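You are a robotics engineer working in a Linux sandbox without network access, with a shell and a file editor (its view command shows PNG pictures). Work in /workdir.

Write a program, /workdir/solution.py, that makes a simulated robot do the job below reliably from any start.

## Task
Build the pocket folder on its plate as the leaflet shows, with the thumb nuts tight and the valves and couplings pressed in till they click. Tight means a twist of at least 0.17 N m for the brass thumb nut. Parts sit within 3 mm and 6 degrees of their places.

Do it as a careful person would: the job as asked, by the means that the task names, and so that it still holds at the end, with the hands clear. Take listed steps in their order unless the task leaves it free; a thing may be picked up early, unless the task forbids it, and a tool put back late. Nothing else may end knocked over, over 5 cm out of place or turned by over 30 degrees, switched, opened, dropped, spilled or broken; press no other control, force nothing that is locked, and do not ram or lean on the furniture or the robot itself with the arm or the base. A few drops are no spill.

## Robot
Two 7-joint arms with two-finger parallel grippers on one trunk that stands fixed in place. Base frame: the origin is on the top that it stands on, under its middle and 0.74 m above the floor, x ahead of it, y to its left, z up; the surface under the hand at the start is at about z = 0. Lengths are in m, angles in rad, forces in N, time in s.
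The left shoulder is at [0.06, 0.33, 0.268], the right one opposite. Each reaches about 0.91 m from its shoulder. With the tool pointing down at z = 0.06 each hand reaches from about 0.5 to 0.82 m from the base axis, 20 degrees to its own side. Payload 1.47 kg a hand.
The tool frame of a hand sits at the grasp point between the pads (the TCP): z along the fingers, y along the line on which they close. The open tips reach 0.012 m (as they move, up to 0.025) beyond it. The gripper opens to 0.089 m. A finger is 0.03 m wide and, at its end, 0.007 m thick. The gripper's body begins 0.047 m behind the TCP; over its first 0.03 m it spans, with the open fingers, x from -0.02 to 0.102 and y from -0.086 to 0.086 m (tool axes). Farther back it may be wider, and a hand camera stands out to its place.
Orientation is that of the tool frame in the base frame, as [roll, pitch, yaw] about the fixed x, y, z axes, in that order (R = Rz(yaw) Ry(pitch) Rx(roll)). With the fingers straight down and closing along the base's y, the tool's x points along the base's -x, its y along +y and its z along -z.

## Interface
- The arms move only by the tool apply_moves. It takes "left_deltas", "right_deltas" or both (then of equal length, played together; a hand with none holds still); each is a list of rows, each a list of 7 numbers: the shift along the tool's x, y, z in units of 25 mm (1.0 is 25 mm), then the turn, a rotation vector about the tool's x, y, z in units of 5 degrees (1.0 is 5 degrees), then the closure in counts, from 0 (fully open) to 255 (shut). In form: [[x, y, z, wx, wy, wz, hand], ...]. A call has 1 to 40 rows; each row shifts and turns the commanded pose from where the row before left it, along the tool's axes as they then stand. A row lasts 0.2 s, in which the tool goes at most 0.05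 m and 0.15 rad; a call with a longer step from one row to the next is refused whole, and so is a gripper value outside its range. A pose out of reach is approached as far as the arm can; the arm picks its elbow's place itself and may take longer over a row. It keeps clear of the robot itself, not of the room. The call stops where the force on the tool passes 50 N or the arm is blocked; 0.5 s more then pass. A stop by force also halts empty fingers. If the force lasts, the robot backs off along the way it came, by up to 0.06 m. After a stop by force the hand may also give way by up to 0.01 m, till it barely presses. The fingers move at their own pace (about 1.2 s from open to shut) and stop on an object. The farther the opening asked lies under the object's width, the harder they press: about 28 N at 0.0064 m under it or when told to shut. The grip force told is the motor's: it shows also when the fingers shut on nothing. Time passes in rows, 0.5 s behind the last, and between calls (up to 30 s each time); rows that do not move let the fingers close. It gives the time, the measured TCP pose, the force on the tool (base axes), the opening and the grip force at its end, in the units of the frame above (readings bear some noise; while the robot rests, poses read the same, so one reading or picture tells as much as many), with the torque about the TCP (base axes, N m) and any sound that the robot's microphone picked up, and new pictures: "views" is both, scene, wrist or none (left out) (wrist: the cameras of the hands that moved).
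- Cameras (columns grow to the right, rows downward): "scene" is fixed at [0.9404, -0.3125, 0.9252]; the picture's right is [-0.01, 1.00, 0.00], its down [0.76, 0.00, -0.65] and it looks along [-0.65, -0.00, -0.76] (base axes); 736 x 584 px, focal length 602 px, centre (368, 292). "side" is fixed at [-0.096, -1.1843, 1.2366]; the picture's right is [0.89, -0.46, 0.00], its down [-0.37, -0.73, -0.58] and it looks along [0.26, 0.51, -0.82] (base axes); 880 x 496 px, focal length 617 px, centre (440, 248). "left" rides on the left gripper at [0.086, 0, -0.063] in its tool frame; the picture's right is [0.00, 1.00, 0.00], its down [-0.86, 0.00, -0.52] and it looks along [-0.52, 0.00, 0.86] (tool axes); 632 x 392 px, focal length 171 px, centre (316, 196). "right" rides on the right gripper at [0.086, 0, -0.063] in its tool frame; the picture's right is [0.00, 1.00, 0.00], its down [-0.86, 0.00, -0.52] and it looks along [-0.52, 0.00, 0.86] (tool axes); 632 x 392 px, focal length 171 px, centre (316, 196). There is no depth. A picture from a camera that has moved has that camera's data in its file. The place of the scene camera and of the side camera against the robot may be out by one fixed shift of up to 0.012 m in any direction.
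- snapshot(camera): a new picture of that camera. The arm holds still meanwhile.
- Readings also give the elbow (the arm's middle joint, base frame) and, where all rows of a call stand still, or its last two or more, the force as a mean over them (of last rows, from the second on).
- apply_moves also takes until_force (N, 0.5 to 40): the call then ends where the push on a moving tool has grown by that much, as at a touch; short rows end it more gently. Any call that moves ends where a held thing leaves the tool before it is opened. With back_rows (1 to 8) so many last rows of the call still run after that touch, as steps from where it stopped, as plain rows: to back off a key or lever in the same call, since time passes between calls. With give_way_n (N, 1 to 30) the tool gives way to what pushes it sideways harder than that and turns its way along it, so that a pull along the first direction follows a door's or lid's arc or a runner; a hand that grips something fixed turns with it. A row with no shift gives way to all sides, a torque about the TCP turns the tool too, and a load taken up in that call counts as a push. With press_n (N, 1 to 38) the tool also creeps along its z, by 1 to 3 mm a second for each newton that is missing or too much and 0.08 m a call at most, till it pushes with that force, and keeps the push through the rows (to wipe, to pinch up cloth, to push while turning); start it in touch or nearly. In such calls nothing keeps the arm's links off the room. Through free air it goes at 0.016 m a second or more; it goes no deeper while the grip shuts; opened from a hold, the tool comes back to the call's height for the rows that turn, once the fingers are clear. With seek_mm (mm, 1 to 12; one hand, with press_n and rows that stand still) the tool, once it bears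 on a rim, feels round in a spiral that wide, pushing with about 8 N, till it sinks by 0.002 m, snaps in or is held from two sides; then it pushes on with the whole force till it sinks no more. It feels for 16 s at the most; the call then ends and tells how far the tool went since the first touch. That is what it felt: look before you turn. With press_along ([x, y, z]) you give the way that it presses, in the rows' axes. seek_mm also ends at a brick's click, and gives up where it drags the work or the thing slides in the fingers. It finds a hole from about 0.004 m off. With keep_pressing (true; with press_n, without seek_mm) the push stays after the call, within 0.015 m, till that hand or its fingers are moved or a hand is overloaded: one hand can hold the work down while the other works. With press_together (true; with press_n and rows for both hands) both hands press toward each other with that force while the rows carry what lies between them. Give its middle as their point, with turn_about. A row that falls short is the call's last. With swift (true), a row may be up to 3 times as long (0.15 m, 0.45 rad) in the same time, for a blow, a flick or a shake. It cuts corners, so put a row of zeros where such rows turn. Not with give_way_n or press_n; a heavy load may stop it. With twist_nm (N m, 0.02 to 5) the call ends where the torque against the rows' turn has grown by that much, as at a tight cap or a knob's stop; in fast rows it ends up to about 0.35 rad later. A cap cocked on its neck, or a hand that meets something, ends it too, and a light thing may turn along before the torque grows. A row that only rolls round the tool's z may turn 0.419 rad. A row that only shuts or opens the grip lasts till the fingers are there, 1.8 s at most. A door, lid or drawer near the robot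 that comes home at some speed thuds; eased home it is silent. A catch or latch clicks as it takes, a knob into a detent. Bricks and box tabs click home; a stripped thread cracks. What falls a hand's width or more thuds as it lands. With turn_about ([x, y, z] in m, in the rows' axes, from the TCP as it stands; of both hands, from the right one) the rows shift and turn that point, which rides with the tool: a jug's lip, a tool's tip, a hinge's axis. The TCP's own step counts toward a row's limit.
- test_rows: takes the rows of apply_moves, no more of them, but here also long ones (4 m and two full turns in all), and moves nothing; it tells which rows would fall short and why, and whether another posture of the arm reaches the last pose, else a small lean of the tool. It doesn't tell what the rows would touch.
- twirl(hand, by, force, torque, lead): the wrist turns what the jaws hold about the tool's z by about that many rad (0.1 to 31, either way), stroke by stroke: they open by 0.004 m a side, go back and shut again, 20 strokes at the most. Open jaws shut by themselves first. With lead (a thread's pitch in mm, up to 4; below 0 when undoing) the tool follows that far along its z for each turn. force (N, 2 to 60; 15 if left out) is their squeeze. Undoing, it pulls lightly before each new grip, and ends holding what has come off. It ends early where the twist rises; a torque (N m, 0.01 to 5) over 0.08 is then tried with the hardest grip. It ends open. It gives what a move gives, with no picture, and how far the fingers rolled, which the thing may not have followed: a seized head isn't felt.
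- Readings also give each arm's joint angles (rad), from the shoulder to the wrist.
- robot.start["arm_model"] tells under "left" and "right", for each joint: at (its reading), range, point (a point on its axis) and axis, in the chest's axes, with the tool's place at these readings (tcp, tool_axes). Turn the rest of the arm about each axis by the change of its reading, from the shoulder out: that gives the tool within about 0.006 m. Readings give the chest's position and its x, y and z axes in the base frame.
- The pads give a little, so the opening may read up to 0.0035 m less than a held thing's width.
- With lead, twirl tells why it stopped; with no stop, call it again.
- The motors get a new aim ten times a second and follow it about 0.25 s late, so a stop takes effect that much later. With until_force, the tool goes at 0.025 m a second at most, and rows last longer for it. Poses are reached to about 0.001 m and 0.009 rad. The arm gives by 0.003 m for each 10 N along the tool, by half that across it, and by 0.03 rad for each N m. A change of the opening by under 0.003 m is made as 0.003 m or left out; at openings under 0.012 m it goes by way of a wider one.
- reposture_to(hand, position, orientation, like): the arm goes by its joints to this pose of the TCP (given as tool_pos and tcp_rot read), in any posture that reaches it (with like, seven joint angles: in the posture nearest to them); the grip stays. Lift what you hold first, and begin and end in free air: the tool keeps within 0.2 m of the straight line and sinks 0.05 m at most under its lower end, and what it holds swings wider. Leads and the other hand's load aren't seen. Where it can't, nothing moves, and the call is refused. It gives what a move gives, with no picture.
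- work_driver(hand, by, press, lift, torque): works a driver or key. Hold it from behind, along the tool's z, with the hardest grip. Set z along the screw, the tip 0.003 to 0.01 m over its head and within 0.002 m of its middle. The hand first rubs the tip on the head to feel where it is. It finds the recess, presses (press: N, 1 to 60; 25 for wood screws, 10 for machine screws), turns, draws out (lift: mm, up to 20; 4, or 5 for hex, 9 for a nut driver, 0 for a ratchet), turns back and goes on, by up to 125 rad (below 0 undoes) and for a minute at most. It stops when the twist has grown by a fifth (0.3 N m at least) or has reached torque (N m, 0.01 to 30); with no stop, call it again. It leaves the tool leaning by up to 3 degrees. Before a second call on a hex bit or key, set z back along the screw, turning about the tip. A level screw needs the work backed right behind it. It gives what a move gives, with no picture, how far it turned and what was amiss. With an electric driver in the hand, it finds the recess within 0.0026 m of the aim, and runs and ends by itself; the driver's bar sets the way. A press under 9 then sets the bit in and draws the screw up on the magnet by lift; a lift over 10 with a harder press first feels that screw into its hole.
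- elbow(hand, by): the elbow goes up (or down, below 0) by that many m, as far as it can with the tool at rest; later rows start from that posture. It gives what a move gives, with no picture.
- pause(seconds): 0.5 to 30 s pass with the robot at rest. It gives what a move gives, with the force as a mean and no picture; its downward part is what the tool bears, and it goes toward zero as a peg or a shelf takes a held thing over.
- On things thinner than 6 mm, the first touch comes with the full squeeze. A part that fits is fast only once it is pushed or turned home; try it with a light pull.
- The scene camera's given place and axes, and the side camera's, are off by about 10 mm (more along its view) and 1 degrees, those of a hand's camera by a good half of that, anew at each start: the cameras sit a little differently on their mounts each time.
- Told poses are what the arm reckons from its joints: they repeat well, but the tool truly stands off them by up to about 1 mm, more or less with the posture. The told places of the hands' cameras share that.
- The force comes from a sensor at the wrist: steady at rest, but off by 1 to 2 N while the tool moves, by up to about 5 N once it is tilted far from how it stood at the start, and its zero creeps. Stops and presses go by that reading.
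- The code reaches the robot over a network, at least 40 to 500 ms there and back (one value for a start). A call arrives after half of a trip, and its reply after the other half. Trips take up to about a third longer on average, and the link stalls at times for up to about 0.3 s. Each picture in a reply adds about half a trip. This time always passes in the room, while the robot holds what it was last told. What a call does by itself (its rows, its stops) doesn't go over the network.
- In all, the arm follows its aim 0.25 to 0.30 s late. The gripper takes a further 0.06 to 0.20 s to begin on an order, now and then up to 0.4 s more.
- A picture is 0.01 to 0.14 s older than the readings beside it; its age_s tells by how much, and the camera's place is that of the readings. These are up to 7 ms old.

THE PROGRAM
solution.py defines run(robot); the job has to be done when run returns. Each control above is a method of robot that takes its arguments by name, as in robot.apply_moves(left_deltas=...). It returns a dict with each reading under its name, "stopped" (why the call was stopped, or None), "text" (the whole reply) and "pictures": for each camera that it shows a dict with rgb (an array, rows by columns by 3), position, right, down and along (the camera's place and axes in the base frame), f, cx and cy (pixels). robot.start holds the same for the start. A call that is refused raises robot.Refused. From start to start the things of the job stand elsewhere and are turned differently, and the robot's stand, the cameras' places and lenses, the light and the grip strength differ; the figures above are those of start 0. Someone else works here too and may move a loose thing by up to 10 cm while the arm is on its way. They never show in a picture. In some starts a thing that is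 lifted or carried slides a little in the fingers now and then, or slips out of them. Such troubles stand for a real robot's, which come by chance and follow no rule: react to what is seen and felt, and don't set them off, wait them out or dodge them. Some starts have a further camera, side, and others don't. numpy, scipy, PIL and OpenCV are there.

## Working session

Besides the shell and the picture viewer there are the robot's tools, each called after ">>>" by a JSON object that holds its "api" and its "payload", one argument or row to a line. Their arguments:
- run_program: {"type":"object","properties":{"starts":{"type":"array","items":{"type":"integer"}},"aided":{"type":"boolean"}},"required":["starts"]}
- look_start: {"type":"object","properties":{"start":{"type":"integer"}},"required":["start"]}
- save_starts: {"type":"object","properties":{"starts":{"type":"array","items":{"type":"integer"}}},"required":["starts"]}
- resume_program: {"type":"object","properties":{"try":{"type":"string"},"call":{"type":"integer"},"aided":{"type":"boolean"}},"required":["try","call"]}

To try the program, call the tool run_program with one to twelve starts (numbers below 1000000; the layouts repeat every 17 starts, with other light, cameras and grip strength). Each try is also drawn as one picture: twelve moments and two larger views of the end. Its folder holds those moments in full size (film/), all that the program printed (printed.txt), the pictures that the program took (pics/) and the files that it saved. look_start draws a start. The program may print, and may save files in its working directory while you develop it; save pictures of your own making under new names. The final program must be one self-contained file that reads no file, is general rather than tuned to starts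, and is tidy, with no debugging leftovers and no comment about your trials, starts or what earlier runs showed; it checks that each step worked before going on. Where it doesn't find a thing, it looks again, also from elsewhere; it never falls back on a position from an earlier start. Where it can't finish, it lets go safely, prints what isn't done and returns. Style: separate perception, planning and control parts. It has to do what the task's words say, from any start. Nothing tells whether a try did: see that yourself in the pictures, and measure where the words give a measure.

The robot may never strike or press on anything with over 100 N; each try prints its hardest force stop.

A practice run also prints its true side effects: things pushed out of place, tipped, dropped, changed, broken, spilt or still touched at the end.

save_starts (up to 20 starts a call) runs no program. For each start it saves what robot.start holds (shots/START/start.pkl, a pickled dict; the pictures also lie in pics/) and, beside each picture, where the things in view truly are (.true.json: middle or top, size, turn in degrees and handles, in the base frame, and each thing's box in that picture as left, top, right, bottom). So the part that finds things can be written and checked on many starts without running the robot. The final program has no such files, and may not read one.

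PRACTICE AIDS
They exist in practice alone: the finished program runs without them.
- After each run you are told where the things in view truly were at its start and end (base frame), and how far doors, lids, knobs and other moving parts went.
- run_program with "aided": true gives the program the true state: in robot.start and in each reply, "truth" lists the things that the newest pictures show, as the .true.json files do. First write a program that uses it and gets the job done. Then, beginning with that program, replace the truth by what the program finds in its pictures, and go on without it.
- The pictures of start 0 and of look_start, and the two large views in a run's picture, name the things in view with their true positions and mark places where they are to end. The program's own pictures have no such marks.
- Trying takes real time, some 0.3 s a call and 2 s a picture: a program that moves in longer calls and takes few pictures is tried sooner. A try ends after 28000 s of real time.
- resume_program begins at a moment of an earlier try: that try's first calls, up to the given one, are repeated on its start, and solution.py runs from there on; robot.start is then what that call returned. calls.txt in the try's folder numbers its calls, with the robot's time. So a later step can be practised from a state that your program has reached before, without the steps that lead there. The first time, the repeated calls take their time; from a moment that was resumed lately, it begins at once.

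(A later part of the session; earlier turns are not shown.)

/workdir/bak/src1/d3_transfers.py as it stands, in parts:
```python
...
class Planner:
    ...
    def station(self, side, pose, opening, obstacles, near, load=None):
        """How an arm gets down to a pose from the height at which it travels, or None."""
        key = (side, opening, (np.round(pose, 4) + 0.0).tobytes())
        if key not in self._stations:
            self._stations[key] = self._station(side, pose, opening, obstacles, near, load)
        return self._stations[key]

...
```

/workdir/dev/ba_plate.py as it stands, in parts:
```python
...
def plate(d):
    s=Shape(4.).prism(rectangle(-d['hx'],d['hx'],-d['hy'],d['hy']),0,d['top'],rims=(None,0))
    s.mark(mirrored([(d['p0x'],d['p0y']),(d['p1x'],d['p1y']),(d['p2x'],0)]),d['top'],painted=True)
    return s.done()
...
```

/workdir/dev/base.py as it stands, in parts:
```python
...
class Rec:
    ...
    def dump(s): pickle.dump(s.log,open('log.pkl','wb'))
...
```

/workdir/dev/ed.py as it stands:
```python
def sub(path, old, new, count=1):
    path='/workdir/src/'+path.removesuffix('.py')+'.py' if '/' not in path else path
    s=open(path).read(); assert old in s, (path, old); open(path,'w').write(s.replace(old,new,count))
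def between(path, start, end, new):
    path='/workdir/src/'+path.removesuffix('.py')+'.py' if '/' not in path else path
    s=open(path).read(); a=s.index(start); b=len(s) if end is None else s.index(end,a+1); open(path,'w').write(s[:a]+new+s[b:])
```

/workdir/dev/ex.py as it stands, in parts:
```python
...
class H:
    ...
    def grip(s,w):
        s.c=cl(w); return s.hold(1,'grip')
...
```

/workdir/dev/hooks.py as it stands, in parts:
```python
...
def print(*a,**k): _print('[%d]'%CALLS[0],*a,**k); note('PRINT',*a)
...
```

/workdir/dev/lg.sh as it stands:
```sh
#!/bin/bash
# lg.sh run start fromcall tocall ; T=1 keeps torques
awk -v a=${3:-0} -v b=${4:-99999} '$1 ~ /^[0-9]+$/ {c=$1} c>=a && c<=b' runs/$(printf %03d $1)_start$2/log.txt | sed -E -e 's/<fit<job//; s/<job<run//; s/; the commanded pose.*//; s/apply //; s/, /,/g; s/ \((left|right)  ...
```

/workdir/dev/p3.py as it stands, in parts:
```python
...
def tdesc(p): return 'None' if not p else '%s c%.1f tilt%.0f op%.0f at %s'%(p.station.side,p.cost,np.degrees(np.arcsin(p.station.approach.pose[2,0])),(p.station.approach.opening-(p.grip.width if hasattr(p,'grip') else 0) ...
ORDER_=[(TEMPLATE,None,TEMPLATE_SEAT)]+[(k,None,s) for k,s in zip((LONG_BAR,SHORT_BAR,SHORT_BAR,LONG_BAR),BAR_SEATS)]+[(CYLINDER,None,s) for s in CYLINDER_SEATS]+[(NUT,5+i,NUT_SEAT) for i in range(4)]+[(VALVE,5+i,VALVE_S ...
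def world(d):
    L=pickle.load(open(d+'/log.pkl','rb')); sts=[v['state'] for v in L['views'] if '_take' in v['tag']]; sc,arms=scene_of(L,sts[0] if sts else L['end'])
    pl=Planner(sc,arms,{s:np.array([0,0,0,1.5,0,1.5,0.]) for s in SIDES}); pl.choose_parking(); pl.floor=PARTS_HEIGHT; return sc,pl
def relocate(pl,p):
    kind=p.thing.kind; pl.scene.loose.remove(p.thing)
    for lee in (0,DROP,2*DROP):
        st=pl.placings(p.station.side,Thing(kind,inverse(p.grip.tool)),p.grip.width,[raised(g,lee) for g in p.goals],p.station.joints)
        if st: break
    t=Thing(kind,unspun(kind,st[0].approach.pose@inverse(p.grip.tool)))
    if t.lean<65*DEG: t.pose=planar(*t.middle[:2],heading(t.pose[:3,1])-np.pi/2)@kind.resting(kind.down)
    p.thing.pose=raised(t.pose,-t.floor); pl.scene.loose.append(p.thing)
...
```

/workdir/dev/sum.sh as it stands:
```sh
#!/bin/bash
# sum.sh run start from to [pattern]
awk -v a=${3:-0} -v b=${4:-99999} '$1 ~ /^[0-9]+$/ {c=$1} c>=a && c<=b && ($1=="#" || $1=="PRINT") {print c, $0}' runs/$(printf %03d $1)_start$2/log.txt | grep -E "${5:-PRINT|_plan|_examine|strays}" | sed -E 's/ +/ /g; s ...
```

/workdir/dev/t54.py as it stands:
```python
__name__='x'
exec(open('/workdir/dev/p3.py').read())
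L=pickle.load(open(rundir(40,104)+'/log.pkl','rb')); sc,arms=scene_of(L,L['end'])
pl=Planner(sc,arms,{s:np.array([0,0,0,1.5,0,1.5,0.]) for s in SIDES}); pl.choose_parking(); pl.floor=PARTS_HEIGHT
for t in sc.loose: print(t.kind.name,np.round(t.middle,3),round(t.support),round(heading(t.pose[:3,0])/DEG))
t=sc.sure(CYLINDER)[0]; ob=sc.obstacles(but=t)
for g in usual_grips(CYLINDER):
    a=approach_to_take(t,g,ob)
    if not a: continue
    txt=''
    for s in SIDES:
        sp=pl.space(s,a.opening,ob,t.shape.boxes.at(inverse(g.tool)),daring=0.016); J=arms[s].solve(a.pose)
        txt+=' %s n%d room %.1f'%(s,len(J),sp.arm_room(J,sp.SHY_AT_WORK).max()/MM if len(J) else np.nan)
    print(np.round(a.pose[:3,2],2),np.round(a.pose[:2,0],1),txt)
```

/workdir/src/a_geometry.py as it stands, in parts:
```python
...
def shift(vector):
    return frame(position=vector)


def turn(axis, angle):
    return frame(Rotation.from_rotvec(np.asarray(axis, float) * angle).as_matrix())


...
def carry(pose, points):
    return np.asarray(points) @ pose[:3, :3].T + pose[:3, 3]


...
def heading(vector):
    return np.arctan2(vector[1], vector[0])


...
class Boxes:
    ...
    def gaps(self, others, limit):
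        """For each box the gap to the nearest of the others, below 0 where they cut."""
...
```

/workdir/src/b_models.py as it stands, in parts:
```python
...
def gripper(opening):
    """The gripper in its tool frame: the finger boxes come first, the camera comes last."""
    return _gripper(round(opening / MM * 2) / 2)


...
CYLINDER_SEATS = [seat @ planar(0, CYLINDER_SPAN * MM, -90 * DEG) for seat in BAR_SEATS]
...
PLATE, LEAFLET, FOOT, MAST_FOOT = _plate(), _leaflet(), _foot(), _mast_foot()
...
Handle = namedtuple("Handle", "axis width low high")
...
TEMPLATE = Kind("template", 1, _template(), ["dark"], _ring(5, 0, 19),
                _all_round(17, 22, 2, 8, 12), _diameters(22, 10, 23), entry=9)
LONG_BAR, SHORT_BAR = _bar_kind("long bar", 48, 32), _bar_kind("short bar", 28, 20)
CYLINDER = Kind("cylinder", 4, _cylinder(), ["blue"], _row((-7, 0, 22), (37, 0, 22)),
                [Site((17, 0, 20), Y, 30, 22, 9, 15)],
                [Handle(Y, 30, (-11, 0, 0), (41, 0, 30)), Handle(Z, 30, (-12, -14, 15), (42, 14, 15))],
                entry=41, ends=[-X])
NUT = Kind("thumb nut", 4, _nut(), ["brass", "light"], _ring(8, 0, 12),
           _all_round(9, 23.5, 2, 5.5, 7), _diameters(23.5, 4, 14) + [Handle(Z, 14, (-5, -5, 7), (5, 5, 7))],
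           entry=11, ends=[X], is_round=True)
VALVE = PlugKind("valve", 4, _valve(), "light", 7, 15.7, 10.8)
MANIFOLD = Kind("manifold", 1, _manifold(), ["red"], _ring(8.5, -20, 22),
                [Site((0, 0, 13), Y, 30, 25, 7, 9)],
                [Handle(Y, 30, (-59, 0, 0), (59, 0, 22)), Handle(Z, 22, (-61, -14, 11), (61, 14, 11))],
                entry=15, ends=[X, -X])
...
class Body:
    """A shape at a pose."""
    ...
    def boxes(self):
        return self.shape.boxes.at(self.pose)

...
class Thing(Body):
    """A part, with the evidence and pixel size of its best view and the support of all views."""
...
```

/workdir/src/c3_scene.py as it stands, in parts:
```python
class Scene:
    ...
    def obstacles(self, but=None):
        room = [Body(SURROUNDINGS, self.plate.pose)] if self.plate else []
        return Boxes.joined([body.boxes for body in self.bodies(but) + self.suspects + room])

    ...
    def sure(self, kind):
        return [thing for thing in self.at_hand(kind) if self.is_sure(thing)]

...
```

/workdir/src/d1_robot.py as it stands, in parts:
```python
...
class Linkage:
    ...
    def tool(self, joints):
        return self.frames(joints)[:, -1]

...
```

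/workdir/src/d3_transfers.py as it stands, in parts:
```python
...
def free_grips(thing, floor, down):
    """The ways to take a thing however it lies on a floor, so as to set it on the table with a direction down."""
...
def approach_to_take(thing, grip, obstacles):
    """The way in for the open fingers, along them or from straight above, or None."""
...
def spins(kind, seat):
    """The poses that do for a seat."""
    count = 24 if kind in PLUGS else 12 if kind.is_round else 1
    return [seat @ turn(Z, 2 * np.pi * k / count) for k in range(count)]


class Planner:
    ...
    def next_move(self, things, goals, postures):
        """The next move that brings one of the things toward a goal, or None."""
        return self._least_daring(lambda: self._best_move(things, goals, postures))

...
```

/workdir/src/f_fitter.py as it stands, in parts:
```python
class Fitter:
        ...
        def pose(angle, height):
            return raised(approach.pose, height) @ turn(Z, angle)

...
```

View /tmp/m.png

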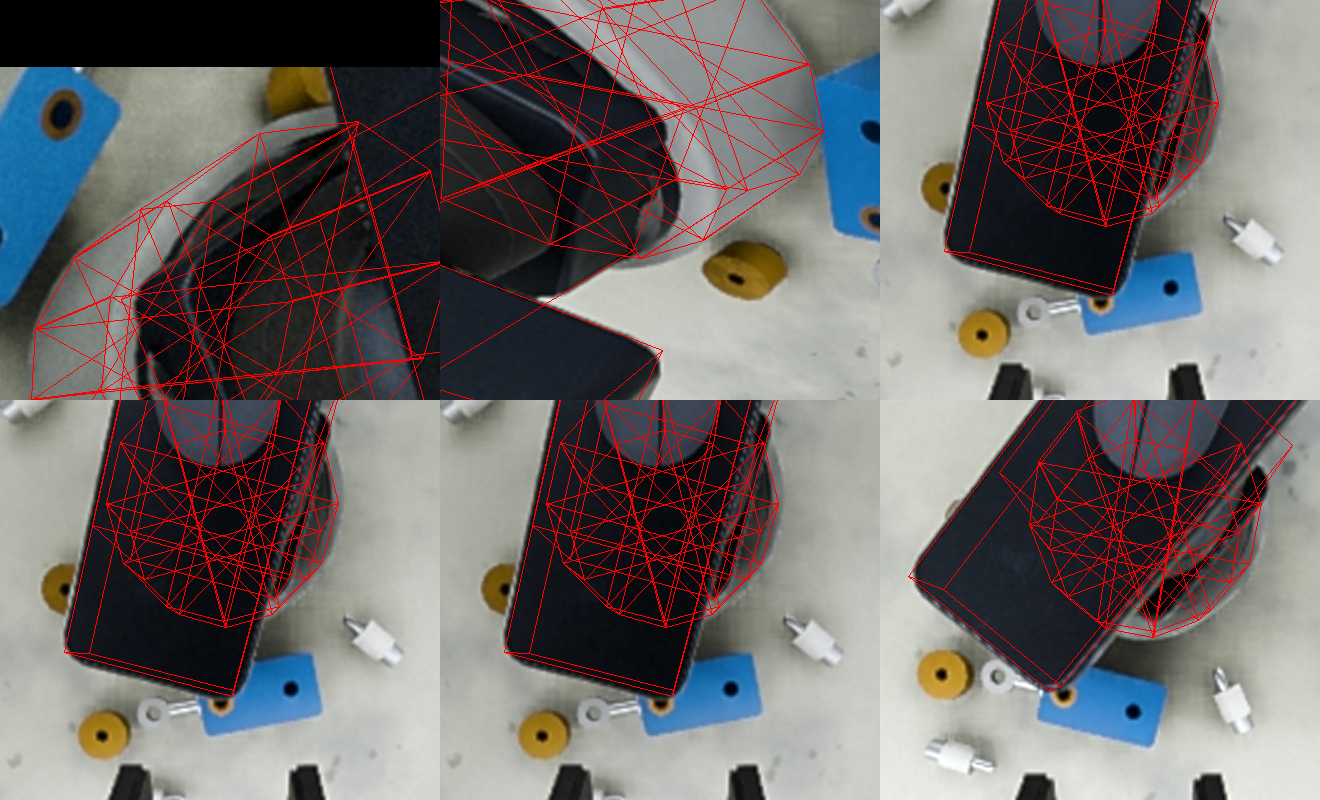

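```bash
cd /workdir && grep -n "^RACK = \|^TEMPLATE = " -A4 src/b_models.py; grep -n "^Handle\|^Site" -B5 src/b_models.py; cat > /tmp/e.py <<'EOF'
exec(open('/workdir/dev/ed.py').read())
sub('b_models','''[Handle(Y, 30, (-11, 0, 0), (41, 0, 30)), Handle(Z, 30, (-12, -14, 15), (42, 14, 15))],''',
'''[Handle(Y, 30, (-11, 0, 0), (41, 0, 30)), Handle(Z, 30, (-12, -14, 15), (42, 14, 15)),
                 Handle(X, 55.7, (15, -13, 0), (15, 13, 30))],''')
EOF
python /tmp/e.py; cat >> dev/t54.py <<'EOF'
t0=time.time(); p=pl.next_move([t],spins(CYLINDER,sc.plate.pose@CYLINDER_SEATS[3]),dict(pl.parked)); print(tdesc(p),time.time()-t0,pl._daring, p and (np.round(p.grip.tool[:3,3]/MM),p.grip.width,p.station.approach.back))
EOF
OMP_NUM_THREADS=1 python dev/t54.py | tail -1
cat > dev/p5.py <<'EOF'
# moved things: is there a plan?
__name__='x'
exec(open('/workdir/dev/p3.py').read())
rng=np.random.default_rng(int(sys.argv[1])); dirs=open('/tmp/ok.txt').read().split(); T0=time.time(); n=bad=0; cases=[]
W={d:world(d) for d in dirs}; L0={d:list(W[d][0].loose) for d in dirs}
while time.time()-T0<float(sys.argv[2]):
    d=dirs[rng.integers(17)]; sc,pl=W[d]; sc.loose=[Thing(t.kind,t.pose.copy(),t.evidence,0.0005,t.support) for t in L0[d] if t.support>30]; sc.fitted=[]; pl.dead_ends.clear()
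    kind=[TEMPLATE,LONG_BAR,SHORT_BAR,CYLINDER,CYLINDER,NUT,VALVE,MANIFOLD][rng.integers(8)]
    things=sc.sure(kind)
    if not things: continue
    th=things[rng.integers(len(things))]; a=rng.uniform(0,7); r=rng.uniform(0.04,0.1)
    th.pose=shift(th.middle+r*np.array([np.cos(a),np.sin(a),0]))@turn(Z,rng.uniform(-0.5,0.5))@shift(-th.middle)@th.pose
    if th.boxes.gaps(sc.obstacles(but=th),0.02).min()<0.004: continue
    last=max(i for i,o in enumerate(ORDER_) if o[0] is kind)
    for k,base,seat in ORDER_[:last]:
        sc.fitted.append(Thing(k,(sc.plate if base is None else sc.fitted[base]).pose@seat))
    sc.loose=[t for t in sc.loose if t is th or t.kind not in [o[0] for o in ORDER_[:last+1]]]
    _,base,seat=ORDER_[last]; goals=spins(kind,(sc.plate if base is None else sc.fitted[base]).pose@seat); txt=''; t=time.time(); P0=th.pose.copy()
    st=dict(plate=sc.plate.pose,leaflet=sc.leaflet.pose,loose=[(x.kind.name,x.pose.copy(),x.evidence,x.pixel,x.support) for x in sc.loose],fitted=[(x.kind.name,x.pose) for x in sc.fitted],ground=sc.ground)
    for _ in range(5):
        p=pl.next_move([th],goals,dict(pl.parked))
        if isinstance(p,Shove): txt+='SHOVE -> '; th.pose=shift(p.way)@th.pose; continue
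        if not p or p.goals is goals: break
        txt+='RELAY %s -> '%tdesc(p)
        try: relocate(pl,p)
        except IndexError: txt+='NOPLACE '; p=None; break
    n+=1
    if not p or isinstance(p,Shove) or p.goals is not goals:
        bad+=1; cases.append((d,kind.name,st,goals))
        near=min(((Body(kind.shape,P0).boxes.gaps(b.boxes,0.2).min(),getattr(getattr(b,'kind',0),'name',None) or {id(PLATE):'plate',id(LEAFLET):'leaflet',id(FOOT):'foot',id(MAST_FOOT):'mast'}[id(b.shape)]) for b in sc.feet+[sc.leaflet]))
        print(d[-2:],kind.name,np.round(carry(P0,kind.shape.middle),3),round(heading(P0[:3,0])/DEG),txt,'NO PLAN %.0fs'%(time.time()-t),'%.0f %s'%(near[0]/MM,near[1]),flush=True)
pickle.dump(cases,open('/workdir/data/moved%s.pkl'%sys.argv[1],'wb')); print(n,bad)
EOF
export OMP_NUM_THREADS=1; (python dev/p5.py 1 450 > /tmp/a.txt 2>&1 &) ; timeout 560 python dev/p5.py 2 450 > /tmp/b.txt 2>&1; sleep 15; cat /tmp/a.txt /tmp/b.txt
```

```text
295:RACK = Kind("rack", 1, _rack(), ["wood"], _row((-60, 0, 16), (60, 0, 16)))
296:TEMPLATE = Kind("template", 1, _template(), ["dark"], _ring(5, 0, 19),
297-                _all_round(17, 22, 2, 8, 12), _diameters(22, 10, 23), entry=9)
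298-LONG_BAR, SHORT_BAR = _bar_kind("long bar", 48, 32), _bar_kind("short bar", 28, 20)
299-CYLINDER = Kind("cylinder", 4, _cylinder(), ["blue"], _row((-7, 0, 22), (37, 0, 22)),
300-                [Site((17, 0, 20), Y, 30, 22, 9, 15)],
199-
200-
201-# Where the pads take a thing that lies as usual, in mm: the point between them, the axis along
202-# which they close, the width there, how far the hold reaches to either side, and how deep below
203-# the point the tips should go and may go.
204:Site = namedtuple("Site", "point axis width reach depth deepest cost", defaults=[0])
205-
206-# Where the pads can take a thing however it lies, in mm: the axis along which they close, the
207-# width there, and two corners of the patch midway between the two faces that they meet.
208:Handle = namedtuple("Handle", "axis width low high")
None 28.460577249526978 0.016 None
54 cylinder [ 0.611 -0.08   0.015] -15 SHOVE ->  NO PLAN 47s 19 leaflet
53 cylinder [0.036 0.241 0.015] 154  NO PLAN 70s 11 foot
34 thumb nut [ 0.144 -0.363  0.007] -12  NO PLAN 61s 11 foot
45 cylinder [0.083 0.004 0.015] 76  NO PLAN 36s 16 mast
61 cylinder [ 0.146 -0.305  0.015] 129  NO PLAN 110s 7 foot
455 3
```

```bash
cd /workdir && cat /tmp/a.txt; sed -n 32,50p src/d3_transfers.py; head -5 dev/t54.py | grep -v "^for t in" > dev/t56.py; cat >> dev/t56.py <<'EOF'
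t=sc.sure(CYLINDER)[0]; ob=sc.obstacles(but=t)
R=[]
for g in free_grips(t,0,CYLINDER.down):
    if g.width<0.05: continue
    P=t.pose@g.tool
    if P[0,2]>-0.4: continue
    gaps=gripper(g.width+0.005).boxes.at(P).gaps(ob,0.02)
    R.append((gaps.min(),np.round(P[:3,2],2),np.round(P[2,0],1),np.round(g.tool[:3,3]/MM),np.round(gaps/MM),bool(approach_to_take(t,g,ob))))
for r in sorted(R,key=lambda r:-r[0])[:8]: print(*r[1:])
print(len(R))
EOF
OMP_NUM_THREADS=1 python dev/t56.py
```

```text
54 cylinder [ 0.611 -0.08   0.015] -15 SHOVE ->  NO PLAN 47s 19 leaflet
53 cylinder [0.036 0.241 0.015] 154  NO PLAN 70s 11 foot
def pad_point(tilt, sunk, tip):
    """The middle of the level line across a pad that runs so far above its lowest corner."""
    rise = abs(np.sin(tilt))
    along = min(sunk / max(rise, 1e-9), 2 * PAD_HALF)
    back = (sunk + max(sunk - 2 * PAD_HALF * rise, 0)) / np.cos(tilt) / 2
    return np.array([np.sign(tilt) * (along / 2 - PAD_HALF), 0, tip - back])


def level_axes(across, down):
    """The tool's axes when it closes along a direction and points down as well as it can."""
    ahead = unit(np.cross(across, down))
    return frame(np.column_stack([ahead, across, np.cross(ahead, across)]))


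def cuts(shape, opening, tools):
    """Whether the gripper would cut a shape at one of these poses in the shape's frame."""
    return gripper(opening).boxes.at(tools).distances(np.vstack([shape.points, shape.corners])).min() == 0


0
```

```bash
cd /workdir && cat > /tmp/e.py <<'EOF'
exec(open('/workdir/dev/ed.py').read())
sub('b_models','''(42, 14, 15)),
                 Handle(X, 55.7, (15, -13, 0), (15, 13, 30))],''','''(42, 14, 15))]
                + [Handle(X, 55.7, (15.05, 7.5 * side, 16), (15.05, 13 * side, 30)) for side in (1, -1)],''')
EOF
python /tmp/e.py; OMP_NUM_THREADS=1 python dev/t56.py;  OMP_NUM_THREADS=1 python dev/t54.py | tail -1; cat /tmp/a.txt | tail -1
```

```text
[-0.64 -0.31 -0.71] -0.7 [15. -4. 47.] [14. 20. 14. 20. 20. 20. 16. 20. 20. 20.  7.] True
[-0.64 -0.31 -0.71] -0.7 [ 15. -13.  39.] [ 7. 14.  7. 13. 20. 20.  8. 20. 19. 20. 11.] False
[-0.64 -0.31 -0.71] -0.7 [15. -6. 40.] [13. 20. 13. 16. 20. 20. 15. 20. 20. 20.  4.] False
[-0.64 -0.31 -0.71] -0.7 [15. 12. 43.] [20. 20. 20. 20. 20. 20. 20. 20. 20. 20. -1.] False
[-0.64 -0.31 -0.71] -0.7 [15. 19. 44.] [20. 20. 20. 20. 20. 20. 20. 20. 20. 20. -1.] False
[-0.64 -0.31 -0.71] -0.7 [15. 17. 37.] [20. 19. 20. 20. 20. 20. 20. 20. 20. 15. -7.] False
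[-0.64 -0.31 -0.71] -0.7 [15. 25. 38.] [20. 15. 20. 20. 20. 20. 20. 20. 20. 16. -8.] False
7
left c7.0 tilt-45 op12 at [0.082 0.022 0.015] 1.7187626361846924 0.0 (array([15., -4., 47.]), 0.055700000000000006, array([0.0382, 0.0185, 0.0424]))
53 cylinder [0.036 0.241 0.015] 154  NO PLAN 70s 11 foot
```

```bash
cd /workdir && W=150 dev/sum.sh 40 105 380 560 "PRINT|_plan|turnings|_lower|stands_at"; T=1 W=140 dev/lg.sh 40 105 440 530 | grep "roll" | awk 'NR%2==0' | sed -E 's/roll<_turn_till_tight<tighten//' | tail -22; W=230 dev/lg.sh 40 109 290 297; W=150 dev/sum.sh 40 109 270 370 "PRINT|_plan"
```

```text
385 _lower height 6.1 off [-.2 .5 6.1 -. -.1 .1]
388 stands_at thumb nut True
388 turnings [('left', np.float64(5.1), np.float64(1.2)), ('left', np.float64(4.9), np.float64(1.0)), ('left', np.float64(4.8), np.float64(.6))]
518 PRINT thumb nut: it doesn't come up tight
519 turnings [('left', np.float64(4.8), np.float64(1.0)), ('left', np.float64(4.8), np.float64(.6)), ('left', np.float64(4.9), np.float64(.6))]
532 stands_at thumb nut True
532 _plan thumb nut right c5.8 tilt-0 op12 at [.196 -.236 .007]
552 _lower height 11.0 off [-.5 -.2 11. .1 .1 .1]
555 _lower height 4.2 off [.1 .7 4.2 . .8 -1.3]
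558 stands_at thumb nut True
558 turnings [('right', np.float64(.1), np.float64(1.2)), ('right', np.float64(.1), np.float64(1.2)), ('right', np.float64(.2), np.float64(1.2))]
442 841s l  [212.5 269.1 73.4] F [0.2,0.1,0.1] T [-0.03,0.04,0.03] w 0.0337 q [0.913,-0.244,-0.433,2.787,2.951,
446 850s l  [213. 268.5 73.4] F [0.3,-0.1,-0.1] T [0.0,0.06,0.02] w 0.0337 q [0.913,-0.239,-0.44,2.784,2.958,-0
450 858s l  [212.7 268.8 72.6] F [0.0,0.3,0.0] T [-0.06,0.03,0.01] w 0.0337 q [0.894,-0.237,-0.424,2.786,2.964,
454 866s l  [212.9 268.8 72.2] F [0.3,0.1,-0.3] T [-0.03,0.06,0.02] w 0.0337 q [0.908,-0.237,-0.429,2.787,2.955
458 874s l  [213. 268. 72.] F [0.3,-0.2,0.2] T [0.01,0.06,0.03] w 0.034 q [0.923,-0.232,-0.445,2.784,2.957,-0.5
463 885s l  [213.4 268.3 72.1] F [0.3,0.1,-0.3] T [-0.02,0.06,0.02] w 0.0337 q [0.911,-0.234,-0.438,2.784,2.96,
467 891s l  [212.5 268.9 72.5] F [0.2,-0.1,0.0] T [0.01,0.03,0.03] w 0.034 q [0.916,-0.236,-0.44,2.784,2.957,-0
471 902s l  [212.5 268.9 72.2] F [0.0,0.1,-0.1] T [-0.03,0.01,0.02] w 0.0337 q [0.934,-0.237,-0.452,2.786,2.948
475 911s l  [212.6 268.9 72. ] F [0.0,0.0,-0.1] T [-0.01,0.03,0.03] w 0.0337 q [0.92,-0.236,-0.442,2.786,2.951,
479 920s l  [212.5 269.2 72.2] F [-0.2,0.1,0.2] T [-0.03,-0.02,0.02] w 0.0337 q [0.911,-0.232,-0.436,2.784,2.95
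483 928s l  [212.5 269.2 72.4] F [0.1,0.0,0.0] T [-0.01,0.04,0.02] w 0.0337 q [0.93,-0.236,-0.445,2.786,2.948,-
487 937s l  [212.4 269.3 72. ] F [-0.1,0.2,0.2] T [-0.05,0.0,0.03] w 0.0337 q [0.92,-0.237,-0.44,2.787,2.95,-0.
491 943s l  [212.5 269.4 72.2] F [0.1,0.1,0.3] T [-0.04,0.02,0.02] w 0.034 q [0.925,-0.237,-0.445,2.787,2.948,-
495 954s l  [213.2 269.3 72.3] F [-0.1,0.2,0.0] T [-0.05,0.0,0.02] w 0.0337 q [0.946,-0.239,-0.463,2.786,2.941,
499 962s l  [212.7 269.5 72.6] F [-0.2,0.0,0.3] T [-0.02,0.0,0.03] w 0.0337 q [0.93,-0.243,-0.443,2.789,2.941,-
503 971s l  [212.7 269.2 72.2] F [-0.2,-0.1,0.5] T [-0.01,0.0,0.02] w 0.0337 q [0.942,-0.241,-0.457,2.787,2.939
507 980s l  [212.6 268.9 72.6] F [-0.1,0.2,0.0] T [-0.05,0.0,0.03] w 0.0337 q [0.937,-0.241,-0.447,2.787,2.939,
511 989s l  [212.4 269.2 72.2] F [0.2,-0.1,0.0] T [-0.02,0.04,0.03] w 0.0337 q [0.932,-0.237,-0.447,2.787,2.944
515 999s l  [212.6 269.3 72. ] F [0.1,-0.2,0.4] T [0.01,0.03,0.05] w 0.0333 q [0.922,-0.239,-0.436,2.787,2.946,
523 1016s l  [212.9 268.9 78.4] F [0.0,0.0,0.3] T [-0.02,0.02,0.03] w 0.0333 q [0.883,-0.258,-0.403,2.782,2.958
527 1021s l  [212.4 268.6 78.4] F [0.3,-0.4,0.2] T [0.03,0.06,0.04] w 0.0333 q [0.881,-0.26,-0.403,2.784,2.958,
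290 539s l set_opening<_go_to<_take [ 60.2 699.8 380.4] F [0.1,0.2,-0.3] w 0.0425
291 542s l repos travel<arrive<_go_to [530.9 396.3 264.7] F [-0.2,0.1,-0.1] w 0.0425 q [-0.283,0.002,0.19,1.936,-0.112,1.213,0.654]
292 544s l repos travel<arrive<_go_to [486.8 49.4 192.7] F [-0.1,-0.2,-0.1] w 0.0425 q [0.396,0.18,0.229,1.929,-0.134,1.051,0.953]
293 546s l repos travel<arrive<_go_to [ 199. -189.9 121.4] F [0.0,0.5,-0.2] w 0.0425 q [0.986,0.367,0.354,1.909,-0.161,0.895,1.246]
294 548s l reach<arrive<_go_to [ 179.3 -208.6 84.8] F [0.1,-0.1,-0.1] w 0.0425 left hand out of reach,approached as far as the arm can: row 3 (row 3: the arm would meet the other arm; short by 0.005 m and 0.0 rad)
295 549s l reach<arrive<_go_to [ 179.3 -209.7 83.8] F [-0.1,0.1,-0.1] w 0.0425 left hand out of reach,approached as far as the arm can: row 1 (row 1: the arm would meet the other arm; short by 0.004 m and 0.0 rad)
296 550s l reach<arrive<_go_to [ 179.3 -209.7 83.9] F [-0.1,0.0,0.0] w 0.0425 left hand out of reach,approached as far as the arm can: row 1 (row 1: the arm would meet the other arm; short by 0.004 m and 0.0 rad)
PRINT cylinder: the left hand fell short of its goal
297 550s l lift<clear_hands<fit [ 179.3 -209.7 83.8] F [-0.1,0.1,0.0] w 0.0425 left hand out of reach,approached as far as the arm can: row 1 (row 1: the arm would meet the other arm; short by 0.025 m and 0.0 rad)
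285 _plan cylinder left c2.4 tilt0 op12 at [.153 -.207 .015]
296 PRINT cylinder: the left hand fell short of its goal
305 _plan cylinder left c2.7 tilt0 op12 at [.153 -.207 .015]
313 PRINT cylinder: the left hand fell short of its goal
322 _plan cylinder left c8.5 tilt-0 op12 at [.153 -.207 .015]
330 PRINT cylinder: the left hand fell short of its goal
339 _plan cylinder left c8.4 tilt0 op12 at [.153 -.207 .015]
347 PRINT cylinder: the left hand fell short of its goal
356 _plan cylinder right c8.4 tilt15 op12 at [.153 -.207 .015] cpu 1.1
```

```bash
cd /workdir && W=140 dev/sum.sh 40 107 425 1400 "PRINT|_plan|_examine" | sed -e 's/_examine guess/X/; s/ cpu.*//'; W=150 dev/sum.sh 40 102 1080 1140 "PRINT|_plan"; cat /tmp/a.txt | tail -1
```

```text
434 PRINT thumb nut: the thumb nut slipped out of the fingers
449 X [.393 -.412 .023] ev .81 -> ev .73 [.392 -.409 .021] down [. . -1.] floor 13.8
449 _plan RELAY down [-. -. -1.] thumb nut right c5.3 tilt-7 op12 at [.392 -.409 .021]
458 PRINT thumb nut: the fingers shut to 17.3 mm, not 23.5 mm
468 X [.394 -.411 .021] ev .73 -> ev .67 [.392 -.41 .021] down [. -. 1.] floor 14.1
468 _plan RELAY down [. -. 1.] thumb nut right c8.2 tilt-8 op12 at [.392 -.41 .021]
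484 PRINT thumb nut: it has been laid down and must be looked at anew
493 X [.28 . .007] ev .00 -> ev .74 [.28 .001 .007] down [. -. 1.] floor .1
493 _plan RELAY down [1. -. -.] thumb nut left c7.1 tilt60 op12 at [.28 .001 .007]
515 PRINT thumb nut: it has been laid down and must be looked at anew
524 X [.275 . .012] ev .00 -> ev .48 [.277 .001 .01] down [.07 . -1.] floor 2.8
540 X [.202 -.163 .023] ev .49 -> ev .20 [.211 -.173 .027] down [1. . -.] floor 14.1
549 X [.276 .001 .007] ev .40 -> ev .54 [.277 . .01] down [.13 -. -.99] floor 1.8
561 X [.463 -.127 .008] ev .51 -> ev .04 [.465 -.13 .025] down [1. . -.09] floor 12.0
573 X [.282 .003 .01] ev .49 -> ev .53 [.275 .001 .012] down [1. . .] floor -.4
592 X [-.145 . .014] ev .40 -> ev .06 [-.141 -.005 .015] down [1. . -.05] floor 2.8
611 X [.292 -.356 .034] ev .38 -> ev .37 [.289 -.345 .027] down [.99 . .16] floor 13.1
622 X [-.064 -.01 .013] ev .62 -> None
635 X [-.069 .386 .017] ev .49 -> ev .20 [-.069 .392 .025] down [.98 . -.21] floor 12.6
656 X [.28 .01 .014] ev .53 -> ev .45 [.275 .001 .01] down [.16 -. -.99] floor 2.3
656 X [.291 .486 .019] ev .52 -> None
671 X [.166 -.116 .013] ev .44 -> ev .22 [.167 -.127 .011] down [1. -. .02] floor -1.6
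688 X [.264 .543 .011] ev .46 -> None
710 X [-.155 . .013] ev .37 -> ev .13 [-.158 .007 .039] down [.81 . -.59] floor 27.4
739 X [.366 -.487 .027] ev .38 -> ev .29 [.358 -.487 .032] down [.9 . .44] floor 17.4
748 X [.418 -.493 .012] ev .36 -> ev .30 [.407 -.501 .013] down [.94 . .35] floor -1.1
748 _plan thumb nut right c0.9 tilt0 op12 at [.277 . .01]
757 PRINT thumb nut: the fingers shut to 15.6 mm, not 23.5 mm
767 X [.277 -. .01] ev .54 -> ev .48 [.279 -.002 .012] down [1. -. .] floor -.2
779 X [.463 -.125 .009] ev .42 -> None
811 X [.261 -.348 .032] ev .44 -> ev .45 [.274 -.342 .036] down [.46 . .89] floor 23.7
826 X [.284 -.006 .01] ev .49 -> ev .42 [.277 .003 .008] down [.33 . .94] floor -2.2
847 X [.371 -.198 .029] ev .40 -> ev .22 [.369 -.203 .039] down [.92 . .4] floor 25.0
847 X [.324 .48 .014] ev .44 -> None
874 X [.323 -.109 .031] ev .39 -> ev .16 [.319 -.111 .03] down [.99 . .12] floor 16.7
883 X [.319 -.102 .034] ev .36 -> ev .21 [.311 -.106 .024] down [.98 . -.22] floor 10.7
889 X [.484 .508 .015] ev .58 -> None
892 X [.103 .594 .012] ev .51 -> None
906 X [.327 -.48 .03] ev .45 -> ev .25 [.339 -.487 .032] down [.9 -. .44] floor 17.5
906 X [.292 .543 .01] ev .41 -> None
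922 _plan thumb nut right c5.0 tilt-0 op12 at [.119 -.539 .007]
1015 _plan RELAY down [-. -. -1.] thumb nut right c5.4 tilt0 op12 at [.15 -.468 .007]
1037 PRINT thumb nut: it has been laid down and must be looked at anew
1046 X [.28 . .007] ev .00 -> ev .65 [.28 -. .03] down [.01 . -1.] floor 23.0
1049 _plan thumb nut left c2.3 tilt-0 op12 at [.28 -. .03]
1152 _plan thumb nut right c6.0 tilt58 op12 at [.086 -.418 .007]
1285 _plan thumb nut right c1.5 tilt0 op12 at [.28 -.003 .007]
1292 PRINT thumb nut: it doesn't lie where it was seen
1090 _plan green coupling right c7.3 tilt58 op12 at [.24 -.666 .009] cpu 1.4
1122 PRINT green coupling: the right arm found no way
1133 PRINT it has been laid down and must be looked at anew
53 cylinder [0.036 0.241 0.015] 154  NO PLAN 70s 11 foot
```

```bash
cd /workdir && T=1 W=250 dev/lg.sh 40 105 420 530 | grep "roll" | grep -v "w 0.03" | sed -E 's/roll<_turn_till_tight<tighten//; s/ q \[[^]]*\]//' | cut -c1-170 | sed -n '1,14p;24,30p';  W=200 dev/lg.sh 40 102 1104 1126 | cut -c1-190; pgrep -f p5.py; tail -1 /tmp/a.txt
```

```text
420 795s l  [211.9 269. 75.8] F [-2.7,0.2,1.1] T [-0.09,0.16,0.05] w 0.0233
424 804s l  [212.1 269. 75.2] F [-0.3,0.4,-0.3] T [-0.01,0.06,0.04] w 0.0233
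428 812s l  [212.2 269.1 75.1] F [0.4,0.6,-0.2] T [-0.08,0.07,0.01] w 0.0233
432 820s l  [212.2 268.9 74.3] F [0.6,0.5,0.2] T [-0.06,0.09,0.0] w 0.0233
436 828s l  [212.2 268.7 73.9] F [0.8,-0.2,0.0] T [-0.14,0.15,0.05] w 0.0233
440 837s l  [212.2 269. 73.3] F [1.0,-0.5,-0.1] T [-0.1,0.13,0.01] w 0.0233
444 845s l  [212.2 269. 73.1] F [0.5,-0.1,0.7] T [-0.1,0.13,0.04] w 0.0233
448 854s l  [212. 269.1 72.9] F [-3.0,-1.6,0.0] T [0.02,0.11,0.01] w 0.0233
452 862s l  [212.2 268.9 72.2] F [0.5,-0.3,-0.1] T [0.01,0.07,0.0] w 0.0233
456 870s l  [213.2 268.3 72. ] F [-0.7,-0.5,-0.1] T [-0.03,0.06,0.04] w 0.0237 stopped in row 11: the torque grew by the amount asked
461 881s l  [213.3 268.2 72.2] F [-0.7,0.4,-0.2] T [-0.08,0.07,0.16] w 0.0244
465 888s l  [212.3 269. 71.8] F [-0.3,1.5,-0.1] T [0.03,0.07,0.04] w 0.0237 stopped in row 5: the torque grew by the amount asked
469 898s l  [212.7 268.4 72.4] F [-0.4,-3.4,0.1] T [-0.01,0.04,0.23] w 0.0244
473 907s l  [212.5 268.6 72.2] F [-1.4,-2.5,0.2] T [-0.17,0.11,0.23] w 0.0244
513 995s l  [212.8 268.5 72.2] F [-1.1,-3.6,0.6] T [-0.03,0.03,0.23] w 0.0241
517 1004s l  [213. 268.2 72.4] F [-0.9,-3.9,0.3] T [-0.1,0.04,0.29] w 0.0241
525 1019s l  [212.5 268.5 78.5] F [-0.6,0.1,0.2] T [-0.05,-0.03,0.03] w 0.0244 stopped in row 4: the torque grew by the amount asked
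529 1024s l  [212.5 268.5 78. ] F [0.3,-0.8,0.0] T [0.06,0.06,0.01] w 0.0244 stopped in row 4: the torque grew by the amount asked
1104 1988s r repos travel<arrive<_bring [ 477. -289.6 170.1] F [-0.1,0.2,-0.6] w 0.0181 q [-1.058,-0.778,1.114,2.697,1.564,0.792,2.037]
1104 REFUSED reposture_to travel<arrive<_bring it found no way there; nothing [ 0.445 -0.347 0.127] [-1.18 -1. 1.3 2.8 1.68 0.8 2. ]
1105 1989s r repos travel<arrive<_bring [ 461.9 -314.5 147.3] F [0.0,0.5,-0.6] w 0.0181 q [-1.089,-0.827,1.189,2.749,1.602,0.737,2.016]
1105 REFUSED reposture_to travel<arrive<_bring it found no way there; nothing [ 0.445 -0.347 0.127] [-1.18 -1. 1.3 2.8 1.68 0.8 2. ]
1106 1990s r repos travel<arrive<_bring [ 445.8 -330.4 123.8] F [-0.1,0.2,-0.5] w 0.0181 q [-1.131,-0.777,1.22,2.766,1.534,0.716,2.044]
1106 REFUSED reposture_to travel<arrive<_bring it found no way there; nothing [ 0.445 -0.347 0.127] [-1.18 -1. 1.3 2.8 1.68 0.8 2. ]
1107 1991s r repos travel<arrive<_bring [ 444.4 -337.8 125. ] F [-0.1,0.4,-0.6] w 0.0181 q [-1.129,-0.827,1.239,2.787,1.595,0.703,2.011]
1107 REFUSED reposture_to travel<arrive<_bring it found no way there; nothing [ 0.445 -0.347 0.127] [-1.18 -1. 1.3 2.8 1.68 0.8 2. ]
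1108 1992s r repos travel<arrive<_bring [ 444.5 -342.4 126.1] F [0.0,0.4,-0.6] w 0.0181 q [-1.122,-0.838,1.25,2.796,1.625,0.677,1.993]
1108 REFUSED reposture_to travel<arrive<_bring it found no way there; nothing [ 0.445 -0.347 0.127] [-1.18 -1. 1.3 2.8 1.68 0.8 2. ]
1109 1993s r repos travel<arrive<_bring [ 444.3 -344.7 126.9] F [0.1,0.4,-0.5] w 0.0181 q [-1.122,-0.843,1.25,2.798,1.625,0.67,1.988]
1109 REFUSED reposture_to travel<arrive<_bring it found no way there; nothing [ 0.445 -0.347 0.127] [-1.18 -1. 1.3 2.8 1.68 0.8 2. ]
1109 REFUSED reposture_to travel<arrive<_bring it found no way there; nothing [ 0.445 -0.347 0.127] [-1.18 -1. 1.3 2.8 1.68 0.8 2. ]
1109 REFUSED reposture_to travel<arrive<_bring it found no way there; nothing [ 0.444 -0.346 0.127] [-1.15 -0.92 1.27 2.8 1.65 0.74 1.99]
1110 1994s r repos travel<arrive<_bring [ 444. -345.6 127.1] F [0.0,0.3,-0.6] w 0.0181 q [-1.117,-0.829,1.244,2.798,1.621,0.656,1.984]
1110 REFUSED reposture_to travel<arrive<_bring it found no way there; nothing [ 0.444 -0.346 0.127] [-1.15 -0.92 1.27 2.8 1.65 0.74 1.99]
1111 1995s r repos travel<arrive<_bring [ 443.9 -345.3 126.8] F [-0.1,0.3,-0.6] w 0.0181 q [-1.11,-0.813,1.239,2.798,1.618,0.642,1.984]
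1111 REFUSED reposture_to travel<arrive<_bring it found no way there; nothing [ 0.444 -0.346 0.127] [-1.15 -0.92 1.27 2.8 1.65 0.74 1.99]
1112 1996s r repos travel<arrive<_bring [ 443.9 -345.4 126.9] F [0.0,0.3,-0.6] w 0.0181 q [-1.11,-0.815,1.239,2.798,1.618,0.642,1.984]
1112 REFUSED reposture_to travel<arrive<_bring it found no way there; nothing [ 0.445 -0.347 0.127] [-1.18 -1. 1.3 2.8 1.68 0.8 2. ]
1113 1997s r repos travel<arrive<_bring [ 444.5 -346. 127.7] F [0.1,0.2,-0.6] w 0.0181 q [-1.117,-0.836,1.248,2.8,1.635,0.656,1.976]
1113 REFUSED reposture_to travel<arrive<_bring it found no way there; nothing [ 0.445 -0.347 0.127] [-1.18 -1. 1.3 2.8 1.68 0.8 2. ]
1113 REFUSED reposture_to travel<arrive<_bring it found no way there; nothing [ 0.445 -0.346 0.128] [-1.15 -0.92 1.27 2.8 1.66 0.73 1.99]
1114 1998s r repos travel<arrive<_bring [ 444.7 -345.7 127.7] F [0.1,0.3,-0.7] w 0.0181 q [-1.112,-0.822,1.243,2.798,1.63,0.642,1.976]
1114 REFUSED reposture_to travel<arrive<_bring it found no way there; nothing [ 0.445 -0.346 0.128] [-1.15 -0.92 1.27 2.8 1.66 0.73 1.99]
1114 REFUSED reposture_to travel<arrive<_bring it found no way there; nothing [ 0.445 -0.347 0.127] [-1.18 -1. 1.3 2.8 1.68 0.8 2. ]
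1115 1999s r repos travel<arrive<_bring [ 444.6 -345.7 127.6] F [-0.1,0.4,-0.7] w 0.0181 q [-1.121,-0.845,1.251,2.8,1.637,0.663,1.977]
1115 REFUSED reposture_to travel<arrive<_bring it found no way there; nothing [ 0.445 -0.347 0.127] [-1.18 -1. 1.3 2.8 1.68 0.8 2. ]
1115 REFUSED reposture_to travel<arrive<_bring it found no way there; nothing [ 0.445 -0.346 0.128] [-1.15 -0.92 1.27 2.8 1.66 0.73 1.99]
1116 2000s r repos travel<arrive<_bring [ 444.6 -346. 127.8] F [0.0,0.3,-0.6] w 0.0181 q [-1.114,-0.826,1.244,2.8,1.632,0.646,1.976]
1116 REFUSED reposture_to travel<arrive<_bring it found no way there; nothing [ 0.445 -0.346 0.128] [-1.15 -0.92 1.27 2.8 1.66 0.73 1.99]
1117 2001s r repos travel<arrive<_bring [ 444.6 -346. 127.6] F [0.0,0.2,-0.5] w 0.0181 q [-1.114,-0.826,1.244,2.8,1.632,0.646,1.976]
1117 REFUSED reposture_to travel<arrive<_bring it found no way there; nothing [ 0.445 -0.347 0.127] [-1.18 -1. 1.3 2.8 1.68 0.8 2. ]
1117 REFUSED reposture_to travel<arrive<_bring it found no way there; nothing [ 0.445 -0.346 0.128] [-1.15 -0.91 1.27 2.8 1.66 0.72 1.99]
1118 2002s r repos travel<arrive<_bring [ 444.4 -347.1 127.5] F [-0.1,0.4,-0.6] w 0.0181 q [-1.108,-0.81,1.237,2.8,1.628,0.632,1.97]
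1118 REFUSED reposture_to travel<arrive<_bring it found no way there; nothing [ 0.445 -0.346 0.128] [-1.15 -0.91 1.27 2.8 1.66 0.72 1.99]
1119 2003s r repos travel<arrive<_bring [ 444.4 -347.1 127.5] F [0.0,0.3,-0.6] w 0.0181 q [-1.108,-0.81,1.237,2.8,1.628,0.632,1.97]
1119 REFUSED reposture_to travel<arrive<_bring it found no way there; nothing [ 0.445 -0.346 0.128] [-1.15 -0.91 1.27 2.8 1.66 0.72 1.99]
1120 2004s r repos travel<arrive<_bring [ 444.4 -347.1 127.5] F [0.0,0.3,-0.6] w 0.0181 q [-1.108,-0.81,1.237,2.8,1.628,0.632,1.97]
1120 REFUSED reposture_to travel<arrive<_bring it found no way there; nothing [ 0.445 -0.347 0.127] [-1.18 -1. 1.3 2.8 1.68 0.8 2. ]
1121 2005s r repos travel<arrive<_bring [ 444.3 -347.1 127.5] F [-0.1,0.3,-0.5] w 0.0181 q [-1.115,-0.827,1.244,2.8,1.632,0.649,1.972]
1121 REFUSED reposture_to travel<arrive<_bring it found no way there; nothing [ 0.445 -0.347 0.127] [-1.18 -1. 1.3 2.8 1.68 0.8 2. ]
1121 REFUSED reposture_to travel<arrive<_bring it found no way there; nothing [ 0.445 -0.346 0.128] [-1.15 -0.92 1.27 2.8 1.66 0.73 1.99]
1122 2006s r repos travel<arrive<_bring [ 444.4 -346.7 127.7] F [-0.1,0.3,-0.5] w 0.0181 q [-1.107,-0.812,1.237,2.8,1.627,0.632,1.972]
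1122 REFUSED reposture_to travel<arrive<_bring it found no way there; nothing [ 0.445 -0.346 0.128] [-1.15 -0.92 1.27 2.8 1.66 0.73 1.99]
PRINT green coupling: the right arm found no way
1123 2008s r repos travel<arrive<_bring [ 455. -255.2 141.9] F [0.0,0.1,-0.7] w 0.0181 q [-0.932,-0.613,1.145,2.651,1.121,0.674,1.089]
1123 REFUSED reposture_to travel<arrive<_bring it found no way there; nothing [0.217 0.03 0.113] [-0.47 0.58 1.2 2.37 0.53 0.96 -2.25]
1124 2011s r repos travel<arrive<_bring [356.8 -76.2 98.5] F [0.0,-0.2,-0.6] w 0.0181 q [-0.637,-0.014,1.108,2.512,0.82,0.817,-0.581]
1125 2014s r repos travel<arrive<_bring [216.7 30. 112.5] F [0.0,0.0,-1.0] w 0.0181 q [-0.48,0.604,1.215,2.377,0.499,0.944,-2.229]
1126 2015s r reach<arrive<_bring [216.2 29.5 72.4] F [0.0,0.1,-0.9] w 0.0181
3934
53 cylinder [0.036 0.241 0.015] 154  NO PLAN 70s 11 foot
```

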